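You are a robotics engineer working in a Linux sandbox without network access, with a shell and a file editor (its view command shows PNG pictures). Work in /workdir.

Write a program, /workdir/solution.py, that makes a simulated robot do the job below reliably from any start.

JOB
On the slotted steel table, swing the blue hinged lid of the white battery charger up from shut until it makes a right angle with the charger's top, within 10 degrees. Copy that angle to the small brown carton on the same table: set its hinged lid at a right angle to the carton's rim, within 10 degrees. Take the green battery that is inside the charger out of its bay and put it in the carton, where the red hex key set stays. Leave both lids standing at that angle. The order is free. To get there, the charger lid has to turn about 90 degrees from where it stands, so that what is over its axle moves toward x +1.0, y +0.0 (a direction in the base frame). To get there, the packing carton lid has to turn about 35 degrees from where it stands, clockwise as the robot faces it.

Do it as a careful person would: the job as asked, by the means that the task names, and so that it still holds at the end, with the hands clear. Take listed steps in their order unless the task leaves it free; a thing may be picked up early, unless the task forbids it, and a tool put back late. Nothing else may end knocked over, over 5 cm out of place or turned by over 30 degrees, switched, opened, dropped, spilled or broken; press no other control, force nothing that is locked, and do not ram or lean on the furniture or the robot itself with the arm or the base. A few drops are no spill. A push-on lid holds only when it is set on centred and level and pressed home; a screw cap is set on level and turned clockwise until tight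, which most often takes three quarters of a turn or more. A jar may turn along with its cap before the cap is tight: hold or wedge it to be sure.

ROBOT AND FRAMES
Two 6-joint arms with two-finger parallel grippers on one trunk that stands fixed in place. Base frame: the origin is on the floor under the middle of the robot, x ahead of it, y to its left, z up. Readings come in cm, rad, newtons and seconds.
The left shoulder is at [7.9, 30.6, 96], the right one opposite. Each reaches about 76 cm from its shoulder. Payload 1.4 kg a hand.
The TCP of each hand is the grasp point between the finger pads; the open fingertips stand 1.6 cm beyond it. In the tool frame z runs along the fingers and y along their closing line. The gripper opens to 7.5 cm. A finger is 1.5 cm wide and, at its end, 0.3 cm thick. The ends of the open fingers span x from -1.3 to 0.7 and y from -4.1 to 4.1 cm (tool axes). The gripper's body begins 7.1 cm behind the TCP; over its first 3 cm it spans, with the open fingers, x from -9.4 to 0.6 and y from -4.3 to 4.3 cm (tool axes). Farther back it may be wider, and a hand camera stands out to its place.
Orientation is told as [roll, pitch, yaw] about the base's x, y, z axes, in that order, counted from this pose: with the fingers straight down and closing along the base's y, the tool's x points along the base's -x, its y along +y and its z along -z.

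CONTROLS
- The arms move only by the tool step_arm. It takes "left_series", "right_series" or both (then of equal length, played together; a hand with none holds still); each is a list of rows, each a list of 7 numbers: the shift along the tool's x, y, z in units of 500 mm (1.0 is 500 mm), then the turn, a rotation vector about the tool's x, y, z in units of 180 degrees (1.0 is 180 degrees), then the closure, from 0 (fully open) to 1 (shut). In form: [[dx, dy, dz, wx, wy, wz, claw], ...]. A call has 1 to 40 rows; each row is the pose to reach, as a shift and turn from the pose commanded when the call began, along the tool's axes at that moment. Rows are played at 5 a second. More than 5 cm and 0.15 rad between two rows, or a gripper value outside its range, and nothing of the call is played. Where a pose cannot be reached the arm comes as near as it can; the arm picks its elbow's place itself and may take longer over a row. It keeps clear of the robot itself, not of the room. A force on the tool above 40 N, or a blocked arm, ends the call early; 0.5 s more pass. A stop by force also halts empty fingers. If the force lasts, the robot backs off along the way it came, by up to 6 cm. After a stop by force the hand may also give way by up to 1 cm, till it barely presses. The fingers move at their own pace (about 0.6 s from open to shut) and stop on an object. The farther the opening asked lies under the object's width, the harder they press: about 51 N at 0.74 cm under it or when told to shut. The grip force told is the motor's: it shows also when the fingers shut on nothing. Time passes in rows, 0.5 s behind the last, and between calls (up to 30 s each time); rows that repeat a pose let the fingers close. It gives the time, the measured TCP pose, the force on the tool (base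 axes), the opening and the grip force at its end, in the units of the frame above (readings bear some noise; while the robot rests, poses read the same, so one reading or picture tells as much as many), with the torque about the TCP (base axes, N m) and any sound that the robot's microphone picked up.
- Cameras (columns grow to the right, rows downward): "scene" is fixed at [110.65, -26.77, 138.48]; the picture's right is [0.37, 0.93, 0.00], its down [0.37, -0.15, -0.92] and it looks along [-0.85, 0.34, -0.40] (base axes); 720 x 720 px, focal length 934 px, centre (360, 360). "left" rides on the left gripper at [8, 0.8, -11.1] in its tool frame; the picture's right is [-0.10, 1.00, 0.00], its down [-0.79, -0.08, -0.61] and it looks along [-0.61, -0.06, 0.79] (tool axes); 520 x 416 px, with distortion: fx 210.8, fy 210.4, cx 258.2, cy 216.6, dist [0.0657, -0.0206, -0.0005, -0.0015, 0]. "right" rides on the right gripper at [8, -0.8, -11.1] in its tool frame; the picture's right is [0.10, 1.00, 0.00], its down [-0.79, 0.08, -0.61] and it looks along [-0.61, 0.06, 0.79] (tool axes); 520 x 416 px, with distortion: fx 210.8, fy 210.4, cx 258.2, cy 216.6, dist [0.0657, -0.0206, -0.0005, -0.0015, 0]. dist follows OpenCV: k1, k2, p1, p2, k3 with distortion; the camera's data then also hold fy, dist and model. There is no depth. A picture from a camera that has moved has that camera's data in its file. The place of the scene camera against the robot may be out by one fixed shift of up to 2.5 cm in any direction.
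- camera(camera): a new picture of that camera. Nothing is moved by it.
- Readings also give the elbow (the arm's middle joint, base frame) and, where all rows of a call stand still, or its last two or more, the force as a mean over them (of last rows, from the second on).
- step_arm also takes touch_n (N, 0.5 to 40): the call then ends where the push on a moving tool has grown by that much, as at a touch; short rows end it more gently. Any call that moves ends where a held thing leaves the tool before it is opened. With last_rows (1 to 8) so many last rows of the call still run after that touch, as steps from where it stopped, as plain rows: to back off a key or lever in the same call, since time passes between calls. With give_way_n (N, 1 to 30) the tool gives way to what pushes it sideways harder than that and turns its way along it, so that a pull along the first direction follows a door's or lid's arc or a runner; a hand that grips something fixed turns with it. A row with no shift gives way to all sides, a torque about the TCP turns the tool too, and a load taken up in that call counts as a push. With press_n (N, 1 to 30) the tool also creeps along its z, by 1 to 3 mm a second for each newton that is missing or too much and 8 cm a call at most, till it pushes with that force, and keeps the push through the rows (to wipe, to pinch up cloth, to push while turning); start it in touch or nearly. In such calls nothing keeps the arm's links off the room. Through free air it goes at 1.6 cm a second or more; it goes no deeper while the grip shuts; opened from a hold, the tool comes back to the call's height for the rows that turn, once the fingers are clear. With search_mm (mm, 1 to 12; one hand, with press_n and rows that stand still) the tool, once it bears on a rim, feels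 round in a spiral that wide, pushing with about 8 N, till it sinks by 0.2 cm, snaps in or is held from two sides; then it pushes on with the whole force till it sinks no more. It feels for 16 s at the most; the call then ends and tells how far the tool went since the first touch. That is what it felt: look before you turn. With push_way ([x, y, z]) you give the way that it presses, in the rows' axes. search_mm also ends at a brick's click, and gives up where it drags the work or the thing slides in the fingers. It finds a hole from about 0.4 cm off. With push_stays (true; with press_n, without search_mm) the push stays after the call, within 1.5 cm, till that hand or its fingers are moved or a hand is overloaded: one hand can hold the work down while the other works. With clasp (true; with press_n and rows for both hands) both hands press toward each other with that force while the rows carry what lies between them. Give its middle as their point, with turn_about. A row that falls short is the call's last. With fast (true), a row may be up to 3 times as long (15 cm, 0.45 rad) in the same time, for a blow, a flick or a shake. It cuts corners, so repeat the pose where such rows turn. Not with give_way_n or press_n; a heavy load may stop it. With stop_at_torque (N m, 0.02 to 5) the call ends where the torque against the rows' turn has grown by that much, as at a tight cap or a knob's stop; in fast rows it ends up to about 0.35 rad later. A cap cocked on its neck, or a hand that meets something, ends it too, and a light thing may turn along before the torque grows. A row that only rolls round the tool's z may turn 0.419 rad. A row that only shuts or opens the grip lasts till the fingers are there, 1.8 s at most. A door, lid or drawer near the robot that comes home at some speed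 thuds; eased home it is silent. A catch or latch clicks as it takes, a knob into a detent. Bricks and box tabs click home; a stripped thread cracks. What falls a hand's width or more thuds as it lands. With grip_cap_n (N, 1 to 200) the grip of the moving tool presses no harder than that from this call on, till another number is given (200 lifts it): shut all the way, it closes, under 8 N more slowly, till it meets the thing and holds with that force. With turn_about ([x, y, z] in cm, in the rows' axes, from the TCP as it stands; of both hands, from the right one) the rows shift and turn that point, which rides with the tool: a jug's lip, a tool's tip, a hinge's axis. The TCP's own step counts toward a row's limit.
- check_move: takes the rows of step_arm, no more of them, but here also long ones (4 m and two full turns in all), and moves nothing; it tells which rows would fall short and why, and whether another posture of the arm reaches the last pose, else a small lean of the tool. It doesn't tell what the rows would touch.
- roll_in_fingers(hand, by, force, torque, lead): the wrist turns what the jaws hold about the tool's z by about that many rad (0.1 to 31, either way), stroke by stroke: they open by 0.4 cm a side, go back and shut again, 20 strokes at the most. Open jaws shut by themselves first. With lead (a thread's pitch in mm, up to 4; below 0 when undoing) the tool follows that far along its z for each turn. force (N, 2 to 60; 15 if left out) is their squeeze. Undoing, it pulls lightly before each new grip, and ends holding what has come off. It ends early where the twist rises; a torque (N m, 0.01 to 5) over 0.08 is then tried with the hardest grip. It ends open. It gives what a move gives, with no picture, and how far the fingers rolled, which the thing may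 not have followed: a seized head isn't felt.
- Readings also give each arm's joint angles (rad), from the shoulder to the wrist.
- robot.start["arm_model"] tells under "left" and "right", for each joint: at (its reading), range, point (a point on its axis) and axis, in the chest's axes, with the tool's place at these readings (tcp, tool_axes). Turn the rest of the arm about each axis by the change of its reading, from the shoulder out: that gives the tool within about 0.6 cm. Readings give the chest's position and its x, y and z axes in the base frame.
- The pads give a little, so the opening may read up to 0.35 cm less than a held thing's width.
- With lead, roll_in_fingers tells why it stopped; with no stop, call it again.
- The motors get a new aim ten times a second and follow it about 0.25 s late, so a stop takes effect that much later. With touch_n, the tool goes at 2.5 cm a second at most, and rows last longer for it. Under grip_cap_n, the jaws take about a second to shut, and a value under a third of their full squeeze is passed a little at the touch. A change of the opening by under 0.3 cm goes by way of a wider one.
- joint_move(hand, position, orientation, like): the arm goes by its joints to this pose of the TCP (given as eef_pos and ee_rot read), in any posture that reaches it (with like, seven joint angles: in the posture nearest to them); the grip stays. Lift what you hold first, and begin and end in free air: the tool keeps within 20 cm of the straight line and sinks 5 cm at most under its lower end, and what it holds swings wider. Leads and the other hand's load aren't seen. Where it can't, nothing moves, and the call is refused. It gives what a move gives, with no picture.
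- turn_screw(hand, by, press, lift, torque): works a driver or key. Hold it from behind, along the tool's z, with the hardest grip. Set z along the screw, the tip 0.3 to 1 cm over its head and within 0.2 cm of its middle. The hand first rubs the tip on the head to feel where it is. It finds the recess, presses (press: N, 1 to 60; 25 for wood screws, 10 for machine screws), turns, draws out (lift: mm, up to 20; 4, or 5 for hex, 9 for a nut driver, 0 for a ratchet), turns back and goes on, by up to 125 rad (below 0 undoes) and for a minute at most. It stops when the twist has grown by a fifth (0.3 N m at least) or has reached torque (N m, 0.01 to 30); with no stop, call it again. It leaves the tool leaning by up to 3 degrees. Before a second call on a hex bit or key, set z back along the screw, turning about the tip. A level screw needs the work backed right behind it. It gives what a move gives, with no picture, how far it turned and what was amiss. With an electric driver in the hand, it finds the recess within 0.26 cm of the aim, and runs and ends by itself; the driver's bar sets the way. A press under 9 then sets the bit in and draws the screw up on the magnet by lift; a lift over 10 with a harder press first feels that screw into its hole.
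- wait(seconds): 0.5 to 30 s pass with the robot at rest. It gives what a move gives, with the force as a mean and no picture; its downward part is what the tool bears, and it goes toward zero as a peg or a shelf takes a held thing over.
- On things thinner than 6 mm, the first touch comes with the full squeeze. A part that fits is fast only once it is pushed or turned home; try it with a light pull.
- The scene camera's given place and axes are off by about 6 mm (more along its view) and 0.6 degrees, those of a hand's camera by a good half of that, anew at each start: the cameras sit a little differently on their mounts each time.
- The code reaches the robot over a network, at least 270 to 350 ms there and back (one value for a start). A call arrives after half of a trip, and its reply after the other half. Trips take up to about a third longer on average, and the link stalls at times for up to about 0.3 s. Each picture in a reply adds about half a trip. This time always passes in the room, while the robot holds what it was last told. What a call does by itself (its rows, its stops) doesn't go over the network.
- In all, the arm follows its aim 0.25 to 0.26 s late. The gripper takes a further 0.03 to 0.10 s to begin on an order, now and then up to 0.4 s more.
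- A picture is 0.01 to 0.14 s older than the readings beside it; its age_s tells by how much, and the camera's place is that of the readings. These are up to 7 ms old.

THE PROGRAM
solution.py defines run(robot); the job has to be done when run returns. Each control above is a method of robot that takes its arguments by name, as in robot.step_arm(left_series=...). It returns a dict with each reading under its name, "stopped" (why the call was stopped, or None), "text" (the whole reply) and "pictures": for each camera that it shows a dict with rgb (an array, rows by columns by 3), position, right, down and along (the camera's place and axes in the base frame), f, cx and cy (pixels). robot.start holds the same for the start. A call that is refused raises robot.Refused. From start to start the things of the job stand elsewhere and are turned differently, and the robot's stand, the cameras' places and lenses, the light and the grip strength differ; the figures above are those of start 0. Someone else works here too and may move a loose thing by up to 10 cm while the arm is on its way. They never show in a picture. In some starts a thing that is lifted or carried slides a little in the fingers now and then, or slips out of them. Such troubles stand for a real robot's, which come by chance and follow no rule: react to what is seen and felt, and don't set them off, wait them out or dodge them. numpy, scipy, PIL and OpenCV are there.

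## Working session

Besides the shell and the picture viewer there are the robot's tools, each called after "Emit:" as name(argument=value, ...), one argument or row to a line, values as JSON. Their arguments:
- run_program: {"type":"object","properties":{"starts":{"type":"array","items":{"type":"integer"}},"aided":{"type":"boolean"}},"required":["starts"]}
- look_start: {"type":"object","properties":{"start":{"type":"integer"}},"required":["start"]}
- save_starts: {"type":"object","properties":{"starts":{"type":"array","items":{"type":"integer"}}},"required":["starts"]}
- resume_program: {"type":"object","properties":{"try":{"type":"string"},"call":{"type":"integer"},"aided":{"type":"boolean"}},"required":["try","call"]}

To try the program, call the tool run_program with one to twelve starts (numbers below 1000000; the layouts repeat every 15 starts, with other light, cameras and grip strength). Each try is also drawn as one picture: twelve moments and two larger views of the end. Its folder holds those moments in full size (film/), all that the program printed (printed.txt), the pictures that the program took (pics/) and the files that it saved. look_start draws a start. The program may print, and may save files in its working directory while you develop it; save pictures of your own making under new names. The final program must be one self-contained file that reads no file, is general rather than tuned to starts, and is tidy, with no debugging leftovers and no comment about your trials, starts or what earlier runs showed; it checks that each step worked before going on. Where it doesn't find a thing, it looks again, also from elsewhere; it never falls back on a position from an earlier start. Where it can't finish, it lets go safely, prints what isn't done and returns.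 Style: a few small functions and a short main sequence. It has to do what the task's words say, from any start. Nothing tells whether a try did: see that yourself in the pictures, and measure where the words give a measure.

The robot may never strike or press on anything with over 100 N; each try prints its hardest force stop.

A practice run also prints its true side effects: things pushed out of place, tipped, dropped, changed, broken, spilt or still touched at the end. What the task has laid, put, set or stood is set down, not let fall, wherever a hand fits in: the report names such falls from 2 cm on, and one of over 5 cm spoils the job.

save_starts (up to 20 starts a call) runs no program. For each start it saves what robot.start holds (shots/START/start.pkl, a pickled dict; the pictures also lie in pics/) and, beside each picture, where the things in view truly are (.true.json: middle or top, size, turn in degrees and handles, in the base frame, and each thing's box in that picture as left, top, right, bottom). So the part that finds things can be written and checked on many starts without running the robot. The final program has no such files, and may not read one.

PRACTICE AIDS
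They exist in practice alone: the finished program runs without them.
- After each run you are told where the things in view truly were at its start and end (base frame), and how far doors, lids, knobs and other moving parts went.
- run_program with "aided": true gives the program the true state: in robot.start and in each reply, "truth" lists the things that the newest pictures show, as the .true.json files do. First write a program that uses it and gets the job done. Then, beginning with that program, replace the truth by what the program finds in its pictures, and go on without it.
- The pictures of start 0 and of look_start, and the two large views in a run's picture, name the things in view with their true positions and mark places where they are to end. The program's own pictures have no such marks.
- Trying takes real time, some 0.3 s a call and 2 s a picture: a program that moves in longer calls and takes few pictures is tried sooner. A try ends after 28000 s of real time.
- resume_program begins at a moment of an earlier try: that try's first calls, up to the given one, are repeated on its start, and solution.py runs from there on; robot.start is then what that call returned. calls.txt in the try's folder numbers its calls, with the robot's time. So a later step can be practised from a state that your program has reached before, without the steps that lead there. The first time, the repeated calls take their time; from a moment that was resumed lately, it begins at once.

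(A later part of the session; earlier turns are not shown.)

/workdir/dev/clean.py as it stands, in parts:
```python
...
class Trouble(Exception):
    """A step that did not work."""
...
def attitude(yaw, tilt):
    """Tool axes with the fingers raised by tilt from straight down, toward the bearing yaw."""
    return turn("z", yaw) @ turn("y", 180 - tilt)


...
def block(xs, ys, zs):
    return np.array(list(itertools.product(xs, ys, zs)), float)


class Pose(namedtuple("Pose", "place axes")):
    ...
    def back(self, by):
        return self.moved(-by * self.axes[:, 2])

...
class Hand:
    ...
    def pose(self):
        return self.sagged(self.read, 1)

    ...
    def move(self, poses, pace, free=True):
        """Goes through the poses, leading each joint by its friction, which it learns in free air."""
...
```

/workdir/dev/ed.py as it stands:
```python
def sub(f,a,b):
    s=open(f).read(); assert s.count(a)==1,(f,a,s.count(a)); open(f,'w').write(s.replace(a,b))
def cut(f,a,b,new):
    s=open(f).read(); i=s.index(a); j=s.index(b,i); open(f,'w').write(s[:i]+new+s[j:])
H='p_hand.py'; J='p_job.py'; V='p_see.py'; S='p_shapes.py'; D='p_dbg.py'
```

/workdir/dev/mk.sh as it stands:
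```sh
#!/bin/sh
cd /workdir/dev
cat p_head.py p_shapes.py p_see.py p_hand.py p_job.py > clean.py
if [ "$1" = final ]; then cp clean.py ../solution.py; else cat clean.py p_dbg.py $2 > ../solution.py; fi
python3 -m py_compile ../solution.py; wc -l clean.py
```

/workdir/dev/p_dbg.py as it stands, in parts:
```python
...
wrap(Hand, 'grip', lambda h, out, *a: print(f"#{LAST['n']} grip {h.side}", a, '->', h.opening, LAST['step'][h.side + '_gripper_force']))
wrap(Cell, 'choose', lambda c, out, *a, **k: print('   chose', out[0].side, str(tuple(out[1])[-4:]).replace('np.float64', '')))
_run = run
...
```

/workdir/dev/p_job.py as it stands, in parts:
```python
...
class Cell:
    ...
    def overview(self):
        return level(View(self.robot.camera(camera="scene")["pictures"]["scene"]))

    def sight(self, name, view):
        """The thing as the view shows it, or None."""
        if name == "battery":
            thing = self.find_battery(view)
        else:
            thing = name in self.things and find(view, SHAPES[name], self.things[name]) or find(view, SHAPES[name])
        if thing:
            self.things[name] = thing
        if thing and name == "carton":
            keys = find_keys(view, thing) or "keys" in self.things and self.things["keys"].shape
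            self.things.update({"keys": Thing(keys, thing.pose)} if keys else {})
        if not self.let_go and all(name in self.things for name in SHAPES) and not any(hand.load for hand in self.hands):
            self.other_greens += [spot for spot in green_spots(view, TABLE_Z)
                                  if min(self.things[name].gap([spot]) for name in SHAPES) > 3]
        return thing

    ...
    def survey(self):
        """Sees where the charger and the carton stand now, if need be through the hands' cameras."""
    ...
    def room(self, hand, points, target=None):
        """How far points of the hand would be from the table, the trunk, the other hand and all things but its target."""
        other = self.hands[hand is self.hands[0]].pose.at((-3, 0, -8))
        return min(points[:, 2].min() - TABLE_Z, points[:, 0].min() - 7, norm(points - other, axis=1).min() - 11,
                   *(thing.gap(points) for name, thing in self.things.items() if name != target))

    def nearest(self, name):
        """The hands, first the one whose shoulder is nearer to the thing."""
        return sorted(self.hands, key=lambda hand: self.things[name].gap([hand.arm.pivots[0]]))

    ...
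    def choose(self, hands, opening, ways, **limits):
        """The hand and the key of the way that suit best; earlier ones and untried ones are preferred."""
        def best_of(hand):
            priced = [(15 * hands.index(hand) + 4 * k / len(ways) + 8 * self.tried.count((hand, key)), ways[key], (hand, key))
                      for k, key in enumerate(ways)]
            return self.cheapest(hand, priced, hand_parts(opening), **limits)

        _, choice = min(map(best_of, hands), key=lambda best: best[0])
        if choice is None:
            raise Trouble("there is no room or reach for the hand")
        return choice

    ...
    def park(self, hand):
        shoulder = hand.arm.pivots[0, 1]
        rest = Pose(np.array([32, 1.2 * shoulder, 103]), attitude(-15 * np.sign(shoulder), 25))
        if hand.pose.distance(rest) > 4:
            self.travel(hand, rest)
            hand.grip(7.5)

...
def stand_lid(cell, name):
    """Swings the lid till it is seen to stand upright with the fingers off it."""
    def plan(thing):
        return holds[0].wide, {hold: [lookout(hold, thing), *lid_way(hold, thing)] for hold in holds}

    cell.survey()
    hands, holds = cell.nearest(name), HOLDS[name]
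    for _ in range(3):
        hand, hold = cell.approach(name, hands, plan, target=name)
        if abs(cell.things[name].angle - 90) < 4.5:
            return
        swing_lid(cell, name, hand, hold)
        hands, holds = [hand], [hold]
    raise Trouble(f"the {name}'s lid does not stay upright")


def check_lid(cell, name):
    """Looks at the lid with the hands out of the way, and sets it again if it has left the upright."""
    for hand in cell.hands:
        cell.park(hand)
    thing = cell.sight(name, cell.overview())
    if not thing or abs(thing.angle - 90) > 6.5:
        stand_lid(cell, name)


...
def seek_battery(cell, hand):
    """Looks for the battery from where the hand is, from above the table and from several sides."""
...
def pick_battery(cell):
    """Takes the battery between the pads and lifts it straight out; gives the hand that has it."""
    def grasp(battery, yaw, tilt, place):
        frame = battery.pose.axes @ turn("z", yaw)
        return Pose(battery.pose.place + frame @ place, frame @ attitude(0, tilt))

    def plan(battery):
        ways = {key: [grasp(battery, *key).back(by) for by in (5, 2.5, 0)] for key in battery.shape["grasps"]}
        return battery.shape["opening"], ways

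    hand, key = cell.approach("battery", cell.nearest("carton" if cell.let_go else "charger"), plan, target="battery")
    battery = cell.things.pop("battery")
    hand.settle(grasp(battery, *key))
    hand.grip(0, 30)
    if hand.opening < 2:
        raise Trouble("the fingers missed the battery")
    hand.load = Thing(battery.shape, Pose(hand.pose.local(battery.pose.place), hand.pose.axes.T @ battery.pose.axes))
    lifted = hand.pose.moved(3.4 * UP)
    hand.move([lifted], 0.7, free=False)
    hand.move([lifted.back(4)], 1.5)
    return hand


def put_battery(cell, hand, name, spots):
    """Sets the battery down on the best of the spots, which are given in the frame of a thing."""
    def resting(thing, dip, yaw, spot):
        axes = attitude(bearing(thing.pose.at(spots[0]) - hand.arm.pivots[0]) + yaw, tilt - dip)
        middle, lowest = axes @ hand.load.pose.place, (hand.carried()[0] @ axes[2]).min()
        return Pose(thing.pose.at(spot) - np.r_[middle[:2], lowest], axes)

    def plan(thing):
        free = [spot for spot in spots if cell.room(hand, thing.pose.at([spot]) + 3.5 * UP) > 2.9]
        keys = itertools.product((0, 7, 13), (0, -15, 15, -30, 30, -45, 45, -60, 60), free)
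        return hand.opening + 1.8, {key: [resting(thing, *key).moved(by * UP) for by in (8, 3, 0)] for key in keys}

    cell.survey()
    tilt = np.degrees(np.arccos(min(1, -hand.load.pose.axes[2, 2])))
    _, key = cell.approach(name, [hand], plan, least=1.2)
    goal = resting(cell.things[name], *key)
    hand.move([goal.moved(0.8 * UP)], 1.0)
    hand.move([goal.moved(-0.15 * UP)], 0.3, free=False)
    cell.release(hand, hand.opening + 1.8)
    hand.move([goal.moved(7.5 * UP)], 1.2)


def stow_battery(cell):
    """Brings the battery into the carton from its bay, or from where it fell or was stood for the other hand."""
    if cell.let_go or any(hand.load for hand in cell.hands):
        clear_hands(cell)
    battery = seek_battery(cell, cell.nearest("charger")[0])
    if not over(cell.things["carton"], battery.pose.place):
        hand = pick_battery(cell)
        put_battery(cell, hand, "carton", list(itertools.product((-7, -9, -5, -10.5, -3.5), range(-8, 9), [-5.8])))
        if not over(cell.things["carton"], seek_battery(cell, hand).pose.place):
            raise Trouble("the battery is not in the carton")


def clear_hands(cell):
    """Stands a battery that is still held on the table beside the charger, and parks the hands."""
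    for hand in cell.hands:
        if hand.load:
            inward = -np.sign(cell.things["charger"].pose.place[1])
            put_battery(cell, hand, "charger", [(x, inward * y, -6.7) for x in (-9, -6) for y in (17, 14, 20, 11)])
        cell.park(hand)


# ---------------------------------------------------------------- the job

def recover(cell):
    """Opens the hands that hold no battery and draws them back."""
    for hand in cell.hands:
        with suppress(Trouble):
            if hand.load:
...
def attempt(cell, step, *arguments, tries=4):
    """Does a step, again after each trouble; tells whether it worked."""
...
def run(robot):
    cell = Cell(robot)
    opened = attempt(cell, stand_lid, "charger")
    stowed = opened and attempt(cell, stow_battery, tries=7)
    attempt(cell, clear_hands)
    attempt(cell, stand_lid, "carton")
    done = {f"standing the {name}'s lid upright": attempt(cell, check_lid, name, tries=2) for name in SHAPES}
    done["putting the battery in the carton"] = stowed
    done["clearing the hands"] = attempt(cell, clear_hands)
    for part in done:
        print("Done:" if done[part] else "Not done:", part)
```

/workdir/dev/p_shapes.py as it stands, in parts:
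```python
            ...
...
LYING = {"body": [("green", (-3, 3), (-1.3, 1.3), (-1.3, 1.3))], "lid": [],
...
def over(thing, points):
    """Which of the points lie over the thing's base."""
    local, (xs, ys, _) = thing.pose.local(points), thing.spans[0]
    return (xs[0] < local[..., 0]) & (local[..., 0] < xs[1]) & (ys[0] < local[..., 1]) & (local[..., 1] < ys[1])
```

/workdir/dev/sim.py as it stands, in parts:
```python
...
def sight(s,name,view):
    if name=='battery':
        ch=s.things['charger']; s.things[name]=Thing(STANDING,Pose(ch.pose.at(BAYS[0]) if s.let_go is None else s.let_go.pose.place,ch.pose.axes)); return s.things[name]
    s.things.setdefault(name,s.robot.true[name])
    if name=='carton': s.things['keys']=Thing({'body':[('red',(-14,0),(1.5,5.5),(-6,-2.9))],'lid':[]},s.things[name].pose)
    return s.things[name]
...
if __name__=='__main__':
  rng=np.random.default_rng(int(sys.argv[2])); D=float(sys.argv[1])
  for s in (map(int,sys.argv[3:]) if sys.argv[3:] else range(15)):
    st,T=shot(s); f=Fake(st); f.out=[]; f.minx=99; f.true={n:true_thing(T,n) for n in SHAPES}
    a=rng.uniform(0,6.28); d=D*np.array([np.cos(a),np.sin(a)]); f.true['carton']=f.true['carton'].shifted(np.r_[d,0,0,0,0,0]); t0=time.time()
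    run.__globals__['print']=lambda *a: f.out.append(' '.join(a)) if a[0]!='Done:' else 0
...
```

```bash
cd /workdir/dev; python3 - <<'E'
from ed import *
cut(J,"def stow_battery","# ---------------------------------------------------------------- the job",'''def stow_battery(cell):
    """Brings the battery into the carton. Where that has failed, it is stood aside first and taken up afresh."""
    again = cell.let_go or cell.holder()
    if again:
        with suppress(Trouble):
            clear_hands(cell)
    if not cell.holder():
        if over(cell.things["carton"], seek_battery(cell, cell.nearest("charger")[0]).pose.place):
            return
        pick_battery(cell)
    hand = cell.holder()
    put_battery(cell, "carton", block((-7, -9, -5, -10.5, -3.5), range(-8, 9), [-5.8]), 0.3 if again else 1.2)
    if not over(cell.things["carton"], seek_battery(cell, hand).pose.place):
        raise Trouble("the battery is not in the carton")


def clear_hands(cell):
    """Stands a battery that is still held on the table beside the charger, and parks the hands."""
    cell.survey()
    if cell.holder():
        inward = -np.sign(cell.things["charger"].pose.place[1])
        put_battery(cell, "charger", block((-9, -6, -3), inward * np.array([17, 14, 20, 11]), [-6.7]), 0.8)
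    for hand in cell.hands:
        cell.park(hand)


''')
sub(J,"def put_battery(cell, hand, name, spots):","def put_battery(cell, name, spots, least):")
sub(J,'''    """Sets the battery down on the best of the spots, which are given in the frame of a thing."""''','''    """Sets the battery down on the best of the spots, given in a thing's frame, that leave the hand that least room."""''')
sub(J,"free = [spot for spot in spots if","free = [tuple(spot) for spot in spots if")
sub(J,'''    cell.survey()
    tilt = np''','''    cell.survey()
    hand = cell.holder()
    tilt = np''')
sub(J,"plan, least=1.2)","plan, least=least)")
sub(J,'''lifts it straight out; gives the hand that has it."""''','''lifts it straight out."""''')
sub(J,'''    hand.move([lifted.back(4)], 1.5)
    return hand
''','''    hand.move([lifted.back(4)], 1.5)
''')
sub(J,'''    def nearest(self''','''    def holder(self):
        return next((hand for hand in self.hands if hand.load), None)

    def nearest(self''')
sub(J,"and not any(hand.load for hand in self.hands):","and not self.holder():")
sub(J,"attitude(-15 * np.sign(shoulder), 25))","attitude(-25 * np.sign(shoulder), 40))")
sub(J,'''    opened = attempt(cell, stand_lid, "charger")''','''    opened = attempt(cell, clear_hands) and attempt(cell, stand_lid, "charger")''')
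sub(J,'''    for hand in cell.hands:
        cell.park(hand)
    thing = cell.sight(name, cell.overview())''','''    for hand in cell.hands:
        cell.park(hand)
    thing = cell.sight(name, cell.overview())''')
E
./mk.sh dev; python3 sim.py 0 0 0 12 | sed 's/np.float64//g;s/(-0.6, 0, 1.8)//g;s/there is no room or reach for the hand//g' | cut -c1-420; sed -i 's/rng=np.random.default_rng(int(sys.argv\[2\])); D=float(sys.argv\[1\])/D=float(sys.argv[1])/; s/a=rng.uniform(0,6.28);/a=np.random.default_rng([int(sys.argv[2]),s]).uniform(0,6.28) if int(sys.argv[2]) else 0;/' sim.py;  python3 sim.py 10 0 3 9 10 8 | sed 's/np.float64//g;s/(-0.6, 0, 1.8)//g;s/there is no room or reach for the hand//g' | cut -c1-520
```

```text
948 clean.py
0  r1.9 l2.0 <r (0, 0, 46, 10) 2.6 [0, 'X']> r8.2 r4.1 r3.8 <r (0, 55, ) 0.4 [54, 'X']> r2.6 stow_battery:  <r (7, 0, ((-9.0), (14.0), (-6.7))) 3.0 > r3.2 r6.4 <l (0, 35, ) 2.6 [0, 0]> l2.6 <l (0, 45, ((-7.0), (-7.0), (-5.8))) 2.2 > l2.5 l2.5 <l (9.3, -90, 68, 5) 3.1 [3, 0]> l2.1 l2.3 l4.1 l1.7 minx 10 41s
12  r3.1 l-0.1 <r (0, 0, 46, 10) 2.6 [0, 'X']> r8.2 r4.1 r3.8 <r (0, 55, ) 0.4 [54, 'X']> r2.6 <r (7, 15, ((-5.0), (-4.0), (-5.8))) 2.6 > r1.8 r5.5 <l (9.3, -90, 68, 10) 5.3 [0, 'X']> l5.3 l3.6 l4.1 l5.3 minx 11 19s
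3 [10.  0.] r1.9 l1.8 <r (0, 0, 46, 10) 2.6 [4, 'X']> r8.2 r4.1 r3.8 <r (0, 55, ) 0.4 [54, 'X']> r2.6 stow_battery:  <r (13, 30, ((-9.0), (11.0), (-6.7))) 2.0 > r3.0 r4.3 <l (0, 55, ) 1.3 [12, 5]> l2.6 stow_battery:  <l (0, 30, ((-9.0), (11.0), (-6.7))) 1.2 > l3.3 l4.7 <l (0, 45, ) 1.2 [19, 7]> l2.6 stow_battery: cannot reach <l (0, 15, ((-9.0), (11.0), (-6.7))) 0.8 > l1.3 l5.6 <l (8, 55, ) 1.0 [19, 7]> l2.6 stow_battery:  <l (0, 30, ((-9.0), (11.0), (-6.7))) 1.2 > l3.5 l4.7 <r (50, 35, ) 1.6 [19, 7]> r3.0 stow_bat
9 [10.  0.] r1.9 l1.9 <r (0, 0, 46, 10) 2.6 [0, 'X']> r8.2 r4.1 r3.8 <r (0, 55, ) 0.4 [54, 'X']> r2.6 stow_battery:  <r (7, 15, ((-9.0), (-2.0), (-5.8))) 0.6 > r3.2 r4.8 <r (9.3, -90, 73, 10) 4.1 [0, 0]> r7.6 r3.8 r4.2 r8.1 minx 15 26s
10 [10.  0.] r1.6 l1.8 <r (0, 0, 46, 10) 2.6 [4, 'X']> r8.2 r4.1 r3.8 <r (0, 55, ) 0.4 [54, 'X']> r2.6 stow_battery:  <r (7, 0, ((-9.0), (17.0), (-6.7))) 3.0 > r3.2 r7.1 <l (0, 45, ) 2.7 [0, 0]> l2.6 <l (0, 0, ((-9.0), (-2.0), (-5.8))) 0.4 > l3.3 l6.1 <l (9.3, -90, 73, 10) 4.1 [0, 'X']> l7.6 l3.8 l4.2 l8.2 minx 15 44s
8 [10.  0.] r1.8 l2.1 <r (0, 0, 46, 10) 2.6 [1, 'X']> r8.2 r4.1 r3.8 <r (0, 55, ) 0.4 [54, 'X']> r2.6 stow_battery:  <r (7, 0, ((-9.0), (17.0), (-6.7))) 3.0 > r3.2 r6.9 <l (-8, 45, ) 2.7 [0, 0]> l2.6 stow_battery:  <l (0, 0, ((-9.0), (17.0), (-6.7))) 2.0 > l6.0 l5.1 <l (0, 45, ) 2.6 [0, 0]> l2.6 stow_battery:  <l (0, 15, ((-9.0), (17.0), (-6.7))) 2.7 > l6.0 l7.1 <l (-25, 45, ) 2.5 [0, 0]> l2.7 stow_battery:  <l (0, -15, ((-9.0), (17.0), (-6.7))) 1.7 > l5.2 l7.7 <l (-8, 45, ) 2.6 [0, 0]> l2.6 stow_battery:  <l (0, 0
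```

```bash
cd /workdir/dev; ls; wc -l p_*.py; cat mk.sh tr.sh ed.py; cat p_head.py p_shapes.py
```

```text
calib.py
chk.py
clean.py
e1.py
e2.py
e3.py
ed.py
fing.py
kin.py
lay.py
lib0.py
lib1.py
mk.sh
mont.py
old
p_dbg.py
p_hand.py
p_head.py
p_job.py
p_see.py
p_shapes.py
show.py
sim.py
t1.py
t10.py
t2.py
t3.py
t4.py
t5.py
t6.py
t7.py
t8.py
t9.py
tr.sh
tv.py
vis0.py
x1.py
x2.py
   65 p_dbg.py
  163 p_hand.py
   79 p_head.py
  346 p_job.py
  265 p_see.py
   95 p_shapes.py
 1013 total
#!/bin/sh
cd /workdir/dev
cat p_head.py p_shapes.py p_see.py p_hand.py p_job.py > clean.py
if [ "$1" = final ]; then cp clean.py ../solution.py; else cat clean.py p_dbg.py $2 > ../solution.py; fi
python3 -m py_compile ../solution.py; wc -l clean.py
#!/bin/sh
# trace of a run (number, start) without the plain moves
f=$(ls -d /workdir/runs/$(printf %03d $1)_start$2)/trace.txt
if [ "$3" = all ]; then cat $f; else grep -v "pace 2.5\|pace 1.5" $f; fi | tr -s ' ' | sed 's/\[ /[/g;s/ \]/]/g' | cut -c1-170
def sub(f,a,b):
    s=open(f).read(); assert s.count(a)==1,(f,a,s.count(a)); open(f,'w').write(s.replace(a,b))
def cut(f,a,b,new):
    s=open(f).read(); i=s.index(a); j=s.index(b,i); open(f,'w').write(s[:i]+new+s[j:])
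H='p_hand.py'; J='p_job.py'; V='p_see.py'; S='p_shapes.py'; D='p_dbg.py'
"""Opens the charger, moves its green battery into the carton and stands both lids upright.

Lengths are in cm and angles in degrees, but for joint angles and rotation vectors (rad).
"""
import itertools
from collections import namedtuple
from contextlib import suppress

import cv2
import numpy as np
from numpy.linalg import norm
from scipy.ndimage import map_coordinates
from scipy.optimize import least_squares
from scipy.spatial import cKDTree
from scipy.spatial.transform import Rotation

TABLE_Z = 85.0
SLOT_PITCH = np.array([1.03, 1.045])
UP = np.array([0.0, 0.0, 1.0])


class Trouble(Exception):
    """A step that did not work."""


# ---------------------------------------------------------------- geometry

def spin(vector):
    return cv2.Rodrigues(np.asarray(vector, float))[0]


def spin_of(matrix):
    return Rotation.from_matrix(matrix).as_rotvec()


def turn(axis, degrees):
    return spin(np.radians(degrees) * np.eye(3)["xyz".index(axis)])


def attitude(yaw, tilt):
    """Tool axes with the fingers raised by tilt from straight down, toward the bearing yaw."""
    return turn("z", yaw) @ turn("y", 180 - tilt)


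def bearing(vector):
    return np.degrees(np.arctan2(vector[1], vector[0]))


def block(xs, ys, zs):
    return np.array(list(itertools.product(xs, ys, zs)), float)


class Pose(namedtuple("Pose", "place axes")):
    def at(self, local):
        return self.place + np.asarray(local, float) @ self.axes.T

    def local(self, points):
        return (points - self.place) @ self.axes

    def moved(self, by):
        return Pose(self.place + by, self.axes)

    def back(self, by):
        return self.moved(-by * self.axes[:, 2])

    def step_to(self, other):
        return np.r_[other.place - self.place, spin_of(other.axes @ self.axes.T)]

    def distance(self, other):
        step = self.step_to(other)
        return max(norm(step[:3]), 30 * norm(step[3:]))


def between(poses, pace):
    """Poses at most pace apart on the way from the first pose through the others."""
    for start, end in zip(poses, poses[1:]):
        step, count = start.step_to(end), int(start.distance(end) / pace) + 1
        for k in range(1, count + 1):
            yield Pose(start.place + step[:3] * k / count, spin(step[3:] * k / count) @ start.axes)


# ---------------------------------------------------------------- the things

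# Blocks (colour, x, y, z) in a frame on the hinge: y runs along it and the shut lid points to -x.
SHAPES = {
    "charger": {
        "colour": "blue", "foot": (-4, 0, -6.7), "yaws": (-25, 0, 25), "angles": (0, 45, 90),
        "body": [("white", (-10.05, 0.45), (-6.5, 6.5), (-6.7, -3.05)),
                 ("white", (-1.15, 0.4), (-5.9, 5.9), (-3.05, -0.3)),
                 ("white", (-0.4, 0.25), (-5.45, 5.45), (-0.25, 0.35)),
                 ("dark", (-9.45, -7.05), (-0.5, 5.0), (-3.1, -3.0))],
        "lid": [("blue", (-6.45, -0.2), (-6, 6), (0.0, 0.35)),
                ("blue", (-6.45, -6.25), (-6, 6), (-2.88, 0.0)),
                ("blue", (-6.25, -1.17), (-6, -5.8), (-2.88, 0.0)),
                ("blue", (-6.25, -1.17), (5.8, 6), (-2.88, 0.0)),
                ("blue", (-7.95, -6.45), (-1.75, 1.75), (0.0, 0.35)),
                ("blue", (-7.0, -6.45), (-5.7, -4.8), (-2.85, -2.45)),
                ("blue", (-7.0, -6.45), (4.8, 5.7), (-2.85, -2.45))],
    },
    "carton": {
        "colour": "brown", "foot": (-5, 0, -6.1), "yaws": range(0, 360, 24), "angles": (90, 125),
        "body": [("brown", (-14.05, -0.05), (-11, 11), (-6.1, -5.8)),
                 ("brown", (-14.05, -13.75), (-11, 11), (-6.1, -0.1)),
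                 ("brown", (-0.35, -0.05), (-11, 11), (-6.1, -0.1)),
                 ("brown", (-14.05, -0.05), (-11, -10.7), (-6.1, -0.1)),
                 ("brown", (-14.05, -0.05), (10.7, 11), (-6.1, -0.1))],
        "lid": [("brown", (-14.05, 0.0), (-11, 11), (-0.1, 0.2)),
                ("brown", (-13.6, -13.4), (-10.4, 10.4), (-1.9, -0.1)),
                ("brown", (-15.6, -14.05), (-1.8, 1.8), (-0.1, 0.2))],
    },
}
BAYS = [(-4.0, 3.0, -3.0), (-4.0, -3.0, -3.0)]

# A battery in a frame at its middle: the corners of its green label and of the pale cap that hides
# some of it, and the hand's (yaw, tilt, place) on it.
RIM = np.array([(1.3 * np.cos(a), 1.3 * np.sin(a), 0) for a in np.arange(12) * np.pi / 6])
LABEL, CAP = (np.vstack([RIM + z * UP for z in ends]) for ends in ((-2.5, 1.5), (1.5, 2.5)))
STANDING = {"body": [("green", (-1.3, 1.3), (-1.3, 1.3), (-2.5, 2.5))], "lid": [],
            "height": 2.5, "opening": 4.6, "label": LABEL, "caps": [CAP],
            "grasps": [(yaw, tilt, (-0.6, 0, 1.8)) for yaw in (0, -8, 8, -25, 25, -50, 50) for tilt in (55, 35, 45)]}
LYING = {"body": [("green", (-3, 3), (-1.3, 1.3), (-1.3, 1.3))], "lid": [],
         "height": 1.3, "opening": 7.0, "label": LABEL[:, ::-1] + (0.5, 0, 0), "caps": [],
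         "grasps": [(yaw, tilt, (0, 0, 0.6)) for yaw in (0, 180, 90, -90) for tilt in (15, 0, 30, 45)]}


class Thing:
    """Blocks that stand at a pose, some of them on a hinged lid."""

    CORNERS = block((0, 1), (0, 1), (0, 1))
    EDGES = np.array([(a, a | bit) for a in range(8) for bit in (1, 2, 4) if not a & bit])

    def __init__(self, shape, pose, angle=0.0):
        self.shape, self.pose, self.angle = shape, pose, angle
        self.colours = np.array([part[0] for part in shape["body"] + shape["lid"]] + ["none"])
        self.spans = np.array([part[1:] for part in shape["body"] + shape["lid"]], float)
        self.on_lid = np.arange(len(self.spans)) >= len(shape["body"])
        self.part_axes = np.where(self.on_lid[:, None, None], pose.axes @ turn("y", angle), pose.axes)

    def shifted(self, by):
        """A copy moved by (x, y, z, rotation vector, lid angle)."""
        return Thing(self.shape, Pose(self.pose.place + by[:3], spin(by[3:6]) @ self.pose.axes), self.angle + by[6])

    def corners(self):
        local = self.spans[:, None, :, 0] + self.CORNERS * np.diff(self.spans)[:, None, :, 0]
        return self.pose.place + local @ self.part_axes.transpose(0, 2, 1)

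    def coloured(self):
        return self.corners()[self.colours[:-1] == self.shape["colour"]]

    def cast(self, origin, rays):
        """The colour that each ray meets first, and how far off."""
        start, slope = (origin - self.pose.place) @ self.part_axes, rays @ self.part_axes
        cuts = (self.spans - start[..., None])[:, None] / (slope[..., None] + 1e-12)
        enter, leave = cuts.min(3).max(2), cuts.max(3).min(2)
        reach = np.where((enter < leave) & (enter > 0), enter, np.inf)
        return self.colours[np.where(np.isfinite(reach.min(0)), reach.argmin(0), -1)], reach.min(0)

    def gap(self, points):
        """The least distance of any of the points from the thing."""
        local = (points - self.pose.place) @ self.part_axes
        beyond = np.maximum(self.spans[:, None, :, 0] - local, local - self.spans[:, None, :, 1])
        return (norm(np.maximum(beyond, 0), axis=2) + np.minimum(beyond.max(2), 0)).min()


def filled(corners):
    """Points that fill a body with eight corners."""
    shares = block(*[np.linspace(0, 1, 5)] * 3)[:, None]
    return np.where(Thing.CORNERS, shares, 1 - shares).prod(2) @ corners


def over(thing, points):
    """Which of the points lie over the thing's base."""
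    local, (xs, ys, _) = thing.pose.local(points), thing.spans[0]
    return (xs[0] < local[..., 0]) & (local[..., 0] < xs[1]) & (ys[0] < local[..., 1]) & (local[..., 1] < ys[1])
```

```bash
cd /workdir/dev; cat p_see.py
```

```text
# ---------------------------------------------------------------- pictures

def balanced(rgb):
    """The picture with the commonest pale tint, that of the steel and the walls, made neutral."""
    some = rgb[::4, ::4].reshape(-1, 3)
    some = some[(some.min(1) > 80) & (some.max(1) < 250)]
    tints, white = some / some[:, 1:2], np.array([0.93, 1, 0.9])
    for reach in (0.2, 0.1, 0.06):
        white = np.median([white, *tints[norm(tints - white, axis=1) < reach]], 0)
    return (rgb / white).astype(np.float32)


class View:
    """A picture with its camera and its colour masks."""

    def __init__(self, picture, camera=None, hidden=()):
        axes = spin(spin_of(np.column_stack([picture["right"], picture["down"], picture["along"]])))
        self.camera = camera or Pose(np.array(picture["position"], float), axes)
        f = picture["f"]
        self.lens = np.array([[f, 0, picture["cx"]], [0, picture.get("fy", f), picture["cy"]], [0, 0, 1]])
        self.dist = np.array(picture.get("dist", np.zeros(5)), float)
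        self.rgb = balanced(picture["rgb"])
        log = np.log(cv2.GaussianBlur(self.rgb, (0, 0), 0.7) + 3)
        red, blue = log[..., 0] - log[..., 1], log[..., 2] - log[..., 1]
        green = (red + 0.25 * blue < -0.11) & (red < 0.03) & (blue < -0.12) & (log[..., 1] > 3.5)
        self.masks = {
            "blue": (blue - red > 0.17) & (blue - red < 0.85) & (blue > 0.05) & (red < -0.04),
            "brown": (red > 0.11) & (red < 0.48) & (blue < -0.13) & (blue > -0.7) & (-blue > 0.72 * red),
            "red": (red > 0.55) & (blue > -0.45),
            "green": cv2.morphologyEx(green.view(np.uint8), cv2.MORPH_CLOSE, np.ones((5, 5), np.uint8)) > 0,
            "dark": log[..., 1] < cv2.blur(log[..., 1], (9, 9)) - 0.15,
        }
        self.free = cv2.erode(1 - self.silhouette(hidden), np.ones((9, 9), np.uint8))

    def project(self, points):
        p = self.camera.local(points)
        depth = np.maximum(p[..., 2], 0.3)
        x, y = p[..., 0] / depth, p[..., 1] / depth
        r2 = np.minimum(x * x + y * y, 2.6)
        k1, k2, p1, p2, k3 = self.dist
        gain = 1 + r2 * (k1 + r2 * (k2 + r2 * k3))
        u = x * gain + 2 * p1 * x * y + p2 * (r2 + 2 * x * x)
        v = y * gain + 2 * p2 * x * y + p1 * (r2 + 2 * y * y)
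        return np.stack([u, v], -1) * np.diag(self.lens)[:2] + self.lens[:2, 2] - 0.5

    def rays(self, pixels):
        plain = cv2.undistortPoints(np.reshape(pixels, (-1, 1, 2)) + 0.5, self.lens, self.dist).reshape(-1, 2)
        rays = np.c_[plain, np.ones(len(plain))] @ self.camera.axes.T
        return rays / norm(rays, axis=1, keepdims=True)

    def at_height(self, pixels, z):
        origin, rays = self.camera.place, self.rays(pixels)
        return origin + rays * ((z - origin[2]) / np.minimum(rays[:, 2:], -0.02))

    def silhouette(self, bodies, shrink=1):
        """A mask of the convex bodies, each given by its corners."""
        canvas = np.zeros(self.rgb[::shrink, ::shrink].shape[:2], np.uint8)
        for corners in bodies:
            pixels = np.round(8 / shrink * np.clip(self.project(corners), -3000, 3000)).astype(np.int32)
            cv2.fillConvexPoly(canvas, cv2.convexHull(pixels), 1, shift=3)
        return canvas

    def cover(self, colour, bodies, hidden=(), share=0.45, shrink=1):
        """Pixels of the colour that the bodies cover, less a share of all that they cover."""
        covered = (self.silhouette(bodies, shrink) > self.silhouette(hidden, shrink)) & self.free[::shrink, ::shrink]
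        return np.count_nonzero(covered & self.masks[colour][::shrink, ::shrink]) - share * np.count_nonzero(covered)

    def blobs(self, colour, least):
        """Pixels of each patch of a colour, the largest first."""
        mask = cv2.morphologyEx(self.masks[colour] * self.free, cv2.MORPH_OPEN, np.ones((3, 3), np.uint8))
        _, labels, stats, _ = cv2.connectedComponentsWithStats(mask)
        order = 1 + np.argsort(-stats[1:, cv2.CC_STAT_AREA])
        return [np.argwhere(labels == k)[:, ::-1] for k in order[:8] if stats[k, cv2.CC_STAT_AREA] >= least]


def sample(image, pixels):
    return map_coordinates(image, [pixels[..., 1], pixels[..., 0]], output=float, order=1)


def slot_rays(view):
    """Rays to the middles of the table's slots."""
    grey = cv2.GaussianBlur(view.rgb[..., 1], (0, 0), 0.6)
    steel = cv2.morphologyEx(grey, cv2.MORPH_CLOSE, np.ones((19, 19), np.uint8))
    _, labels, stats, middles = cv2.connectedComponentsWithStats(((grey < 0.62 * steel) & (steel > 80)).view(np.uint8))
    inner = cv2.erode(view.free, np.ones((3, 3), np.uint8), borderValue=0)
    whole = np.bincount(labels[inner == 0], minlength=len(stats)) == 0
    rays, pixels = view.rays(middles), stats[:, cv2.CC_STAT_AREA]
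    steep, height = np.maximum(-rays[:, 2], 0.01), view.camera.place[2] - TABLE_Z
    area = pixels * (height / view.lens[0, 0]) ** 2 * (rays @ view.camera.axes[:, 2] / steep) ** 3
    return rays[whole & (steep > 0.33) & (pixels >= 8) & (area > 0.15) & (area < 1.6)]


def level(view):
    """The view, its camera turned and raised till the table's slots make a level, even grid, if they show well."""
    rays, (origin, axes) = slot_rays(view), view.camera
    if len(rays) < 25:
        return view
    rays = rays[np.argsort(rays[:, 2])[:350]]
    to_grid = np.array([[0.5, 0.5], [0.5, -0.5]]) / SLOT_PITCH[:, None]

    def grid(fix):
        turned = rays @ spin(fix[:3]).T
        return turned[:, :2] * ((origin[2] + fix[3] - TABLE_Z) / np.maximum(-turned[:, 2:], 0.05)) @ to_grid

    def neighbours(fix, count):
        return cKDTree(grid(fix)).query(grid(fix), count + 1)[1][:, 1:]

    def misfit(fix, pairs):
        spots = grid(fix)
        steps = spots[pairs] - spots[:, None]
        return (steps - np.round(steps)).ravel()

    leans, pairs = np.radians([-10, -5, 0, 5, 10]), neighbours(np.zeros(4), 4)
    tries = np.array(list(itertools.product(leans, leans, [0], (-3, -1.5, 0, 1.5, 3))))
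    fix = max(tries, key=lambda fix: np.cos(2 * np.pi * misfit(fix, pairs)).sum())
    for count, scale in ((4, 0.1), (8, 0.05), (20, 0.04)):
        pairs = neighbours(fix, count)
        fix = least_squares(misfit, fix, args=(pairs,), loss="cauchy", f_scale=scale, x_scale=[1, 1, 1, 20]).x
    if np.mean(np.abs(misfit(fix, pairs)) < 0.1) > 0.65 and norm(fix[:3]) < 0.28 and abs(fix[3]) < 5:
        view.camera = Pose(origin + fix[3] * UP, spin(fix[:3]) @ axes)
    return view


def outline(view, thing):
    """Points on the visible borders of the thing's colours, with their outward normals in the picture."""
    origin, ends = view.camera.place, thing.corners()[:, thing.EDGES].reshape(-1, 2, 3)
    counts = np.clip(norm(np.diff(view.project(ends), axis=1)[:, 0], axis=1) // 5, 1, 60).astype(int)
    edge = np.repeat(np.arange(len(ends)), counts)
    run = ends[edge, 1] - ends[edge, 0]
    points = ends[edge, 0] + run * np.concatenate([(np.arange(n) + 0.7) / (n + 0.4) for n in counts])[:, None]
    pixels, far = view.project(points), norm(points - origin, axis=1)
    normals = (view.project(points + 0.001 * run) - pixels)[:, ::-1] * [1, -1]
    normals /= norm(normals, axis=1, keepdims=True) + 1e-12

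    def colour_at(offset):
        return thing.cast(origin, view.rays(pixels + offset * normals))[0]

    plus, minus = colour_at(0.4), colour_at(-0.4)
    flip = np.isin(plus, list(view.masks))
    normals[flip] *= -1
    colours = np.where(flip, plus, minus)
    keep = (flip != np.isin(minus, list(view.masks))) & (colour_at(-2.5) == colours) & (colour_at(2.5) != colours)
    keep &= (sample(view.free, pixels) > 0.9) & (view.camera.local(points)[:, 2] > 2)
    keep &= thing.cast(origin, (points - origin) / far[:, None])[1] > far - 0.05
    return points[keep], normals[keep], colours[keep], thing.on_lid[edge[keep] // 12]


def borders(view, pixels, normals, colours, reach):
    """How far out along each normal the colour ends in the picture; nan where it does not."""
    steps = np.arange(-reach - 4, reach + 4.1, 0.5)
    line = pixels[:, None] + steps[:, None] * normals[:, None]
    rgb = np.stack([sample(view.rgb[..., c], line) for c in range(3)], -1)
    free, match = sample(view.free, line), np.zeros(line.shape[:2])
    for colour in set(colours):
        match[colours == colour] = sample(view.masks[colour].view(np.uint8), line[colours == colour])
    k = np.arange(8, len(steps) - 8)
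    contrast = norm(rgb[:, k + 1] - rgb[:, k - 1], axis=2)
    inside = np.max([match[:, k - j] for j in (2, 4, 6)], axis=0)
    outside = np.mean([match[:, k + j] for j in (4, 6, 8)], axis=0)
    score = np.sqrt(contrast) * inside * (1 - outside) * np.minimum(free[:, k + 4], free[:, k - 4])
    score *= (contrast >= np.roll(contrast, 1, 1)) & (contrast > np.roll(contrast, -1, 1))
    rows, best = np.arange(len(score)), 1 + np.argmax((score / (1 + (steps[k] / reach) ** 2))[:, 1:-1], axis=1)
    before, peak, after = (contrast[rows, best + j] for j in (-1, 0, 1))
    offsets = steps[k][best] + 0.25 * (after - before) / np.maximum(2 * peak - before - after, 1e-6)
    return np.where(score[rows, best] > 0.8, offsets, np.nan)


def snap(view, thing, firm=False):
    """Lays the thing's outline on the picture, turning it but little if firm. Gives the thing and how well it fits."""
    stiffness, total = np.array([1, 1, 15, 400, 400, 200 if firm else 15, 0.1]) ** 2, np.zeros(7)
    for reach in (12, 8, 5, 3, 3, 2):
        points, normals, colours, on_lid = outline(view, thing)
        pixels, arm = view.project(points), points - thing.pose.place
        offsets = borders(view, pixels, normals, colours, reach)
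        motions = [*np.eye(3), *(np.cross(axis, arm) for axis in np.eye(3)),
                   np.radians(np.cross(thing.pose.axes[:, 1], arm)) * on_lid[:, None]]
        slopes = np.stack([((view.project(points + 1e-4 * m) - pixels) * normals).sum(1) * 1e4 for m in motions], 1)
        a, b, step = slopes[np.isfinite(offsets)], offsets[np.isfinite(offsets)], np.zeros(7)
        for _ in range(5):
            trusted = a.T / (1 + ((b - a @ step) / (0.35 * reach)) ** 2)
            step = np.linalg.solve(trusted @ a + np.diag(stiffness), trusted @ b - stiffness * total)
        thing, total = thing.shifted(step), total + step
    hits = np.sum(np.abs(b - a @ step) < 1.2)
    sound = hits > max(25, 0.5 * len(points)) and -10 < thing.angle < 140 and abs(total[2]) < 2.5
    return thing, sound * (hits - 0.3 * len(points)) * (1.15 if firm else 1)


def climb(score, start, steps, sizes=(1, 1, 0.5, 0.5, 0.25, 0.25, 0.12)):
    """The numbers with the best score, by a pattern search from the start in ever shorter steps."""
    best, top = np.array(start, float), score(start)
    for size, move in itertools.product(sizes, np.vstack([np.diag(steps), -np.diag(steps)])):
        while move.any() and (value := score(best + size * move)) > top:
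            best, top = best + size * move, value
    return best


def in_workspace(place):
    return 28 < place[0] < 82 and abs(place[1]) < 50


def find(view, shape, guess=None):
    """The thing of this shape, near the guess or else anywhere on the table; None if it does not show."""
    def resting(numbers):
        axes = turn("z", numbers[3])
        return Thing(shape, Pose(numbers[:3] - axes @ shape["foot"], axes), numbers[4])

    def cover(numbers):
        return view.cover(shape["colour"], resting(numbers).coloured(), shrink=3)

    if guess:
        seeds = [(*guess.pose.at(shape["foot"])[:2], TABLE_Z, bearing(guess.pose.axes[:, 0]), guess.angle)]
    else:
        spots = [view.at_height(blob.mean(0), TABLE_Z + 6)[0] - 6 * UP for blob in view.blobs(shape["colour"], 400)]
        choices = itertools.product(filter(in_workspace, spots), shape["yaws"], shape["angles"])
        seeds = [climb(cover, (*spot, yaw, angle), (3, 3, 0, 0, 0), (1, 0.5)) for spot, yaw, angle in choices]
        seeds = sorted(seeds, key=cover)[-4:]
    fits = [snap(view, resting(seed), bool(guess)) for seed in seeds[-1:]]
    for rise in (0, 1):
        fits += [snap(view, resting(climb(cover, seed, (1.5, 1.5, rise, 6, 10)))) for seed in seeds]
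        if any(merit for _, merit in fits):
            return max(fits, key=lambda fit: fit[1])[0]
    return None


def find_keys(view, carton):
    """The red hex key set, which lies across the carton, as a shape in its frame; None if too little of it shows."""
    def lying_at(y):
        return {"body": [("red", (-12.3, -1.7), (y - 2, y + 2), (-5.8, -3.0))], "lid": []}

    places = np.arange(-9, 9.1, 0.3)
    reds = np.array([view.cover("red", Thing(lying_at(y), carton.pose).corners(), share=0) for y in places])
    likely = places[reds >= 0.98 * reds.max()]
    return lying_at(likely.mean()) if reds.max() > 60 and np.ptp(likely) < 2 else None


def greenness(view, battery, floor, share=0.45):
    """Above zero where that share of the battery's label, as far as it stands over the floor, shows green."""
    label = np.maximum(battery.pose.at(battery.shape["label"]), (-np.inf, -np.inf, floor))
    return view.cover("green", [label], [battery.pose.at(cap) for cap in battery.shape["caps"]], share)


def green_spots(view, floor):
    spots = (view.at_height(blob.mean(0), floor + 1.8)[0] for blob in view.blobs("green", 25))
    return list(filter(in_workspace, spots))


def battery_in_bay(view, charger):
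    batteries = [Thing(STANDING, Pose(charger.pose.at(bay), charger.pose.axes)) for bay in BAYS]
    return next((battery for battery in batteries if greenness(view, battery, battery.pose.place[2]) > 3), None)


def loose_battery(view, spot, floor):
    """The battery, standing or lying on this floor, that best fits the green near the spot; None if none fits."""
    def resting(shape, numbers):
        return Thing(shape, Pose(np.r_[numbers[:2], floor + shape["height"]], turn("z", numbers[2])))

    def cover(battery):
        return greenness(view, battery, floor)

    fits = [resting(shape, climb(lambda numbers: cover(resting(shape, numbers)), (*spot[:2], yaw), (0.4, 0.4, step)))
            for shape, yaw, step in ((STANDING, 0, 0), (LYING, 0, 20), (LYING, 60, 20), (LYING, 120, 20))]
    best = max(fits, key=lambda battery: cover(battery) * (1.15 if battery.shape is STANDING else 1))
    return best if cover(best) > 8 else None
```

```bash
cd /workdir/dev; cat p_hand.py
```

```text
# ---------------------------------------------------------------- arms and hands

def hand_parts(opening):
    """Corners of the convex parts of a hand in its tool frame; the first three show in its own camera."""
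    finger = np.vstack([block((1.6,), (0.6, -1.2), (0, 0.3)), block((-5.5,), (1.0, -6.3), (0, 2.3))])
    finger = finger[:, [1, 2, 0]] + [0, opening / 2, 0]
    wide = opening / 2 + 2.3
    return [finger, finger * [1, -1, 1], block((0.9, -9.4), (-5, 5), (-6.5, -10.1)),
            block((-5, -9.4), (-wide, wide), (-4.6, -7)), block((-1.3, -13), (-3, 3), (-11, -21)),
            block((7.5, 11), (-2.7, 2.7), (-10.3, -13.8)), block((-1.3, 8), (-1, 1), (-11.4, -12.6))]


def camera_mount(picture, tool, opening):
    """The hand camera's pose in the tool frame, shifted till the fingers' edges lie where the picture has them."""
    view = View(picture)
    edges = [((0.6, 0.13, 2.0), (0.77, 0.64, -1.46), 5), ((0.77, 0.64, -1.46), (1.07, 2.21, -6.06), 16),
             ((-3.8, 0, -3.0), (-0.99, 0, 1.11), 12), ((-0.99, 0, 1.11), (0.26, 0, 1.66), 3)]
    starts, ends = np.vstack([np.linspace(a, b, 2 * n + 1)[1::2, None] + [np.zeros(3), 1e-3 * np.subtract(b, a)]
                              for a, b, n in edges]).transpose(1, 0, 2) + [0, opening / 2, 0]
    points, ahead = (tool.at(np.vstack([a, b * [1, -1, 1]])) for a, b in ((starts, ends), (ends, starts)))
    normals = (view.project(ahead) - view.project(points))[:, ::-1] * [1, -1]
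    normals /= norm(normals, axis=1, keepdims=True)
    grey, shift = np.log(view.rgb[..., 1] + 10), np.zeros(3)
    for step, count, width in ((0.15, 8, 3), (0.05, 4, 1.5), (0.02, 3, 1)):
        shifts = shift + step * block(*[range(-count, count + 1)] * 3)
        pixels = view.project(points - shifts[:, None])
        contrast = sample(grey, pixels + width * normals) - sample(grey, pixels - width * normals)
        shift = shifts[np.tanh(contrast / 0.3).sum(1).argmax()]
    return Pose(tool.local(view.camera.place + shift), tool.axes.T @ view.camera.axes)


class Arm:
    """Kinematics of the six joints that move."""

    JOINTS = [0, 1, 3, 4, 5, 6]

    def __init__(self, start, side):
        model, chest = start["arm_model"][side], np.array(start["chest position"])
        self.zero, limits, self.axes, pivots = (np.array(model[key])[self.JOINTS]
                                                for key in ("at", "range", "axis", "point"))
        self.low, self.high = limits[:, 0] + [0.05, 0.05, 0.55, 0.05, 0.3, 0.05], limits[:, 1] - 0.05
        self.pivots, self.tool = pivots + chest, Pose(model["tcp"] + chest, spin(spin_of(np.transpose(model["tool_axes"]))))

    def forward(self, joints):
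        """The tool's pose and how it changes with each joint."""
        link, axes, pivots = Pose(np.zeros(3), np.eye(3)), [], []
        for axis, pivot, angle in zip(self.axes, self.pivots, joints - self.zero):
            axes.append(link.axes @ axis)
            pivots.append(link.at(pivot))
            turned = link.axes @ spin(axis * angle)
            link = Pose(pivots[-1] - turned @ pivot, turned)
        tool = Pose(link.at(self.tool.place), link.axes @ self.tool.axes)
        return tool, np.c_[np.cross(axes, tool.place - pivots), axes].T

    def solve(self, pose, joints):
        """Joint angles for the pose, or None."""
        for _ in range(15):
            tool, slopes = self.forward(joints)
            if tool.distance(pose) < 0.005:
                return joints
            step = np.linalg.solve(slopes, tool.step_to(pose))
            joints = np.clip(joints + step / max(1, 2 * np.abs(step).max()), self.low, self.high)
        return None


class Hand:
    """One hand. Its poses are the real ones: the motors' readings with the sag that its camera last showed."""

    WRIST = np.array([-4.3, 0, -24])
    FRICTION = np.radians([[-0.15, -0.85, -0.5, -0.55, -0.25, -0.25], [0.15, 0.45, 0.5, 0.55, 0.25, 0.25]])

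    def __init__(self, robot, side):
        self.robot, self.side, self.arm = robot, side, Arm(robot.start, side)
        self.lean, self.lift, self.load = np.zeros(3), 0.0, None
        self.claw, self.rising = 0.0, np.zeros(6, int)
        self.note(robot.start)
        self.aim, self.lead = self.read, self.FRICTION.copy()
        self.mount = camera_mount(robot.start["pictures"][side], self.read, self.opening)

    def note(self, reply):
        self.joints = np.array(reply[self.side + "_joint angles"])[Arm.JOINTS]
        self.read, self.opening = self.arm.forward(self.joints)[0], reply[self.side + "_opening"]

    def heading(self, pose):
        return turn("z", bearing(pose.at(self.WRIST) - self.arm.pivots[0]))

    def sagged(self, pose, sign):
        """The pose with the sag, which turns with the arm, added or taken off."""
        axes = spin(sign * self.heading(pose) @ self.lean) @ pose.axes
        return Pose(pose.at(self.WRIST) + sign * self.lift * UP - axes @ self.WRIST, axes)

    @property
    def pose(self):
        return self.sagged(self.read, 1)

    def solve(self, pose, joints):
        return self.arm.solve(self.sagged(pose, -1), joints)

    def carried(self):
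        """Corners of what the hand holds, in its tool frame."""
        return list(self.load.corners()) if self.load else []

    def glance(self):
        reply = self.robot.camera(camera=self.side)
        self.note(reply)
        picture, pose = reply["pictures"][self.side], self.pose
        hidden = [pose.at(part) for part in hand_parts(self.opening)[:3] + self.carried()]
        return level(View(picture, Pose(pose.at(self.mount.place), pose.axes @ self.mount.axes), hidden))

    def look(self):
        """A view from the hand, whose levelling also tells the hand's sag."""
        view = self.glance()
        self.lean = spin_of(view.camera.axes @ (self.read.axes @ self.mount.axes).T) @ self.heading(self.read)
        self.lift += view.camera.place[2] - self.pose.at(self.mount.place)[2]
        view.camera = Pose(self.pose.at(self.mount.place), view.camera.axes)
        return view

    def play(self, aims, **options):
        aims = list(between([self.aim, *aims], 4))
        for first in range(0, len(aims), 40):
            batch = aims[first:first + 40]
            rows = [np.r_[self.aim.local(aim.place) / 50, spin_of(self.aim.axes.T @ aim.axes) / np.pi, self.claw].tolist()
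                    for aim in batch]
            reply = self.robot.step_arm(**{self.side + "_series": rows}, **options)
            self.note(reply)
            self.aim = batch[-1]
            if reply["stopped"] or "out of reach" in reply["text"] or self.read.distance(self.aim) > 6:
                self.halt(reply)
                raise Trouble(f"the {self.side} hand stopped short ({reply['stopped'] or 'out of reach'})")

    def halt(self, reply):
        """Makes the pose that the hand has got to its commanded one."""
        self.aim, self.lead = self.read, self.FRICTION.copy()
        if not reply["stopped"]:
            place, axes, joints = (reply[self.side + key] for key in ("_eef_pos", "_ee_rot", "_joint angles"))
            self.robot.joint_move(hand=self.side, position=place, orientation=axes, like=joints)

    def move(self, poses, pace, free=True):
        """Goes through the poses, leading each joint by its friction, which it learns in free air."""
        joints, aims = self.joints, []
        for pose in between([self.pose, *poses], pace):
            before, joints = joints, self.solve(pose, joints)
            if joints is None:
                raise Trouble(f"the {self.side} hand cannot reach there")
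            self.rising = np.where(np.abs(joints - before) > 0.001, joints > before, self.rising)
            aims.append(self.arm.forward(joints + self.lead[self.rising, range(6)])[0])
        self.play(aims + aims[-1:] * 3)
        if free:
            self.lead[self.rising, range(6)] += np.clip(joints - self.joints, -0.008, 0.008)
            self.lead = np.clip(self.lead, self.FRICTION - 0.025, self.FRICTION + 0.025)

    def settle(self, pose, pace=1.0):
        """Goes to the pose through free air and makes up for what it falls short."""
        for _ in range(3):
            self.move([pose], pace)
            if norm(self.pose.place - pose.place) < 0.15:
                return

    def grip(self, opening, force=200):
        self.claw = float(np.clip(1 - opening / 7.5, 0, 1))
        self.play([self.aim] * 7, grip_cap_n=force)
```

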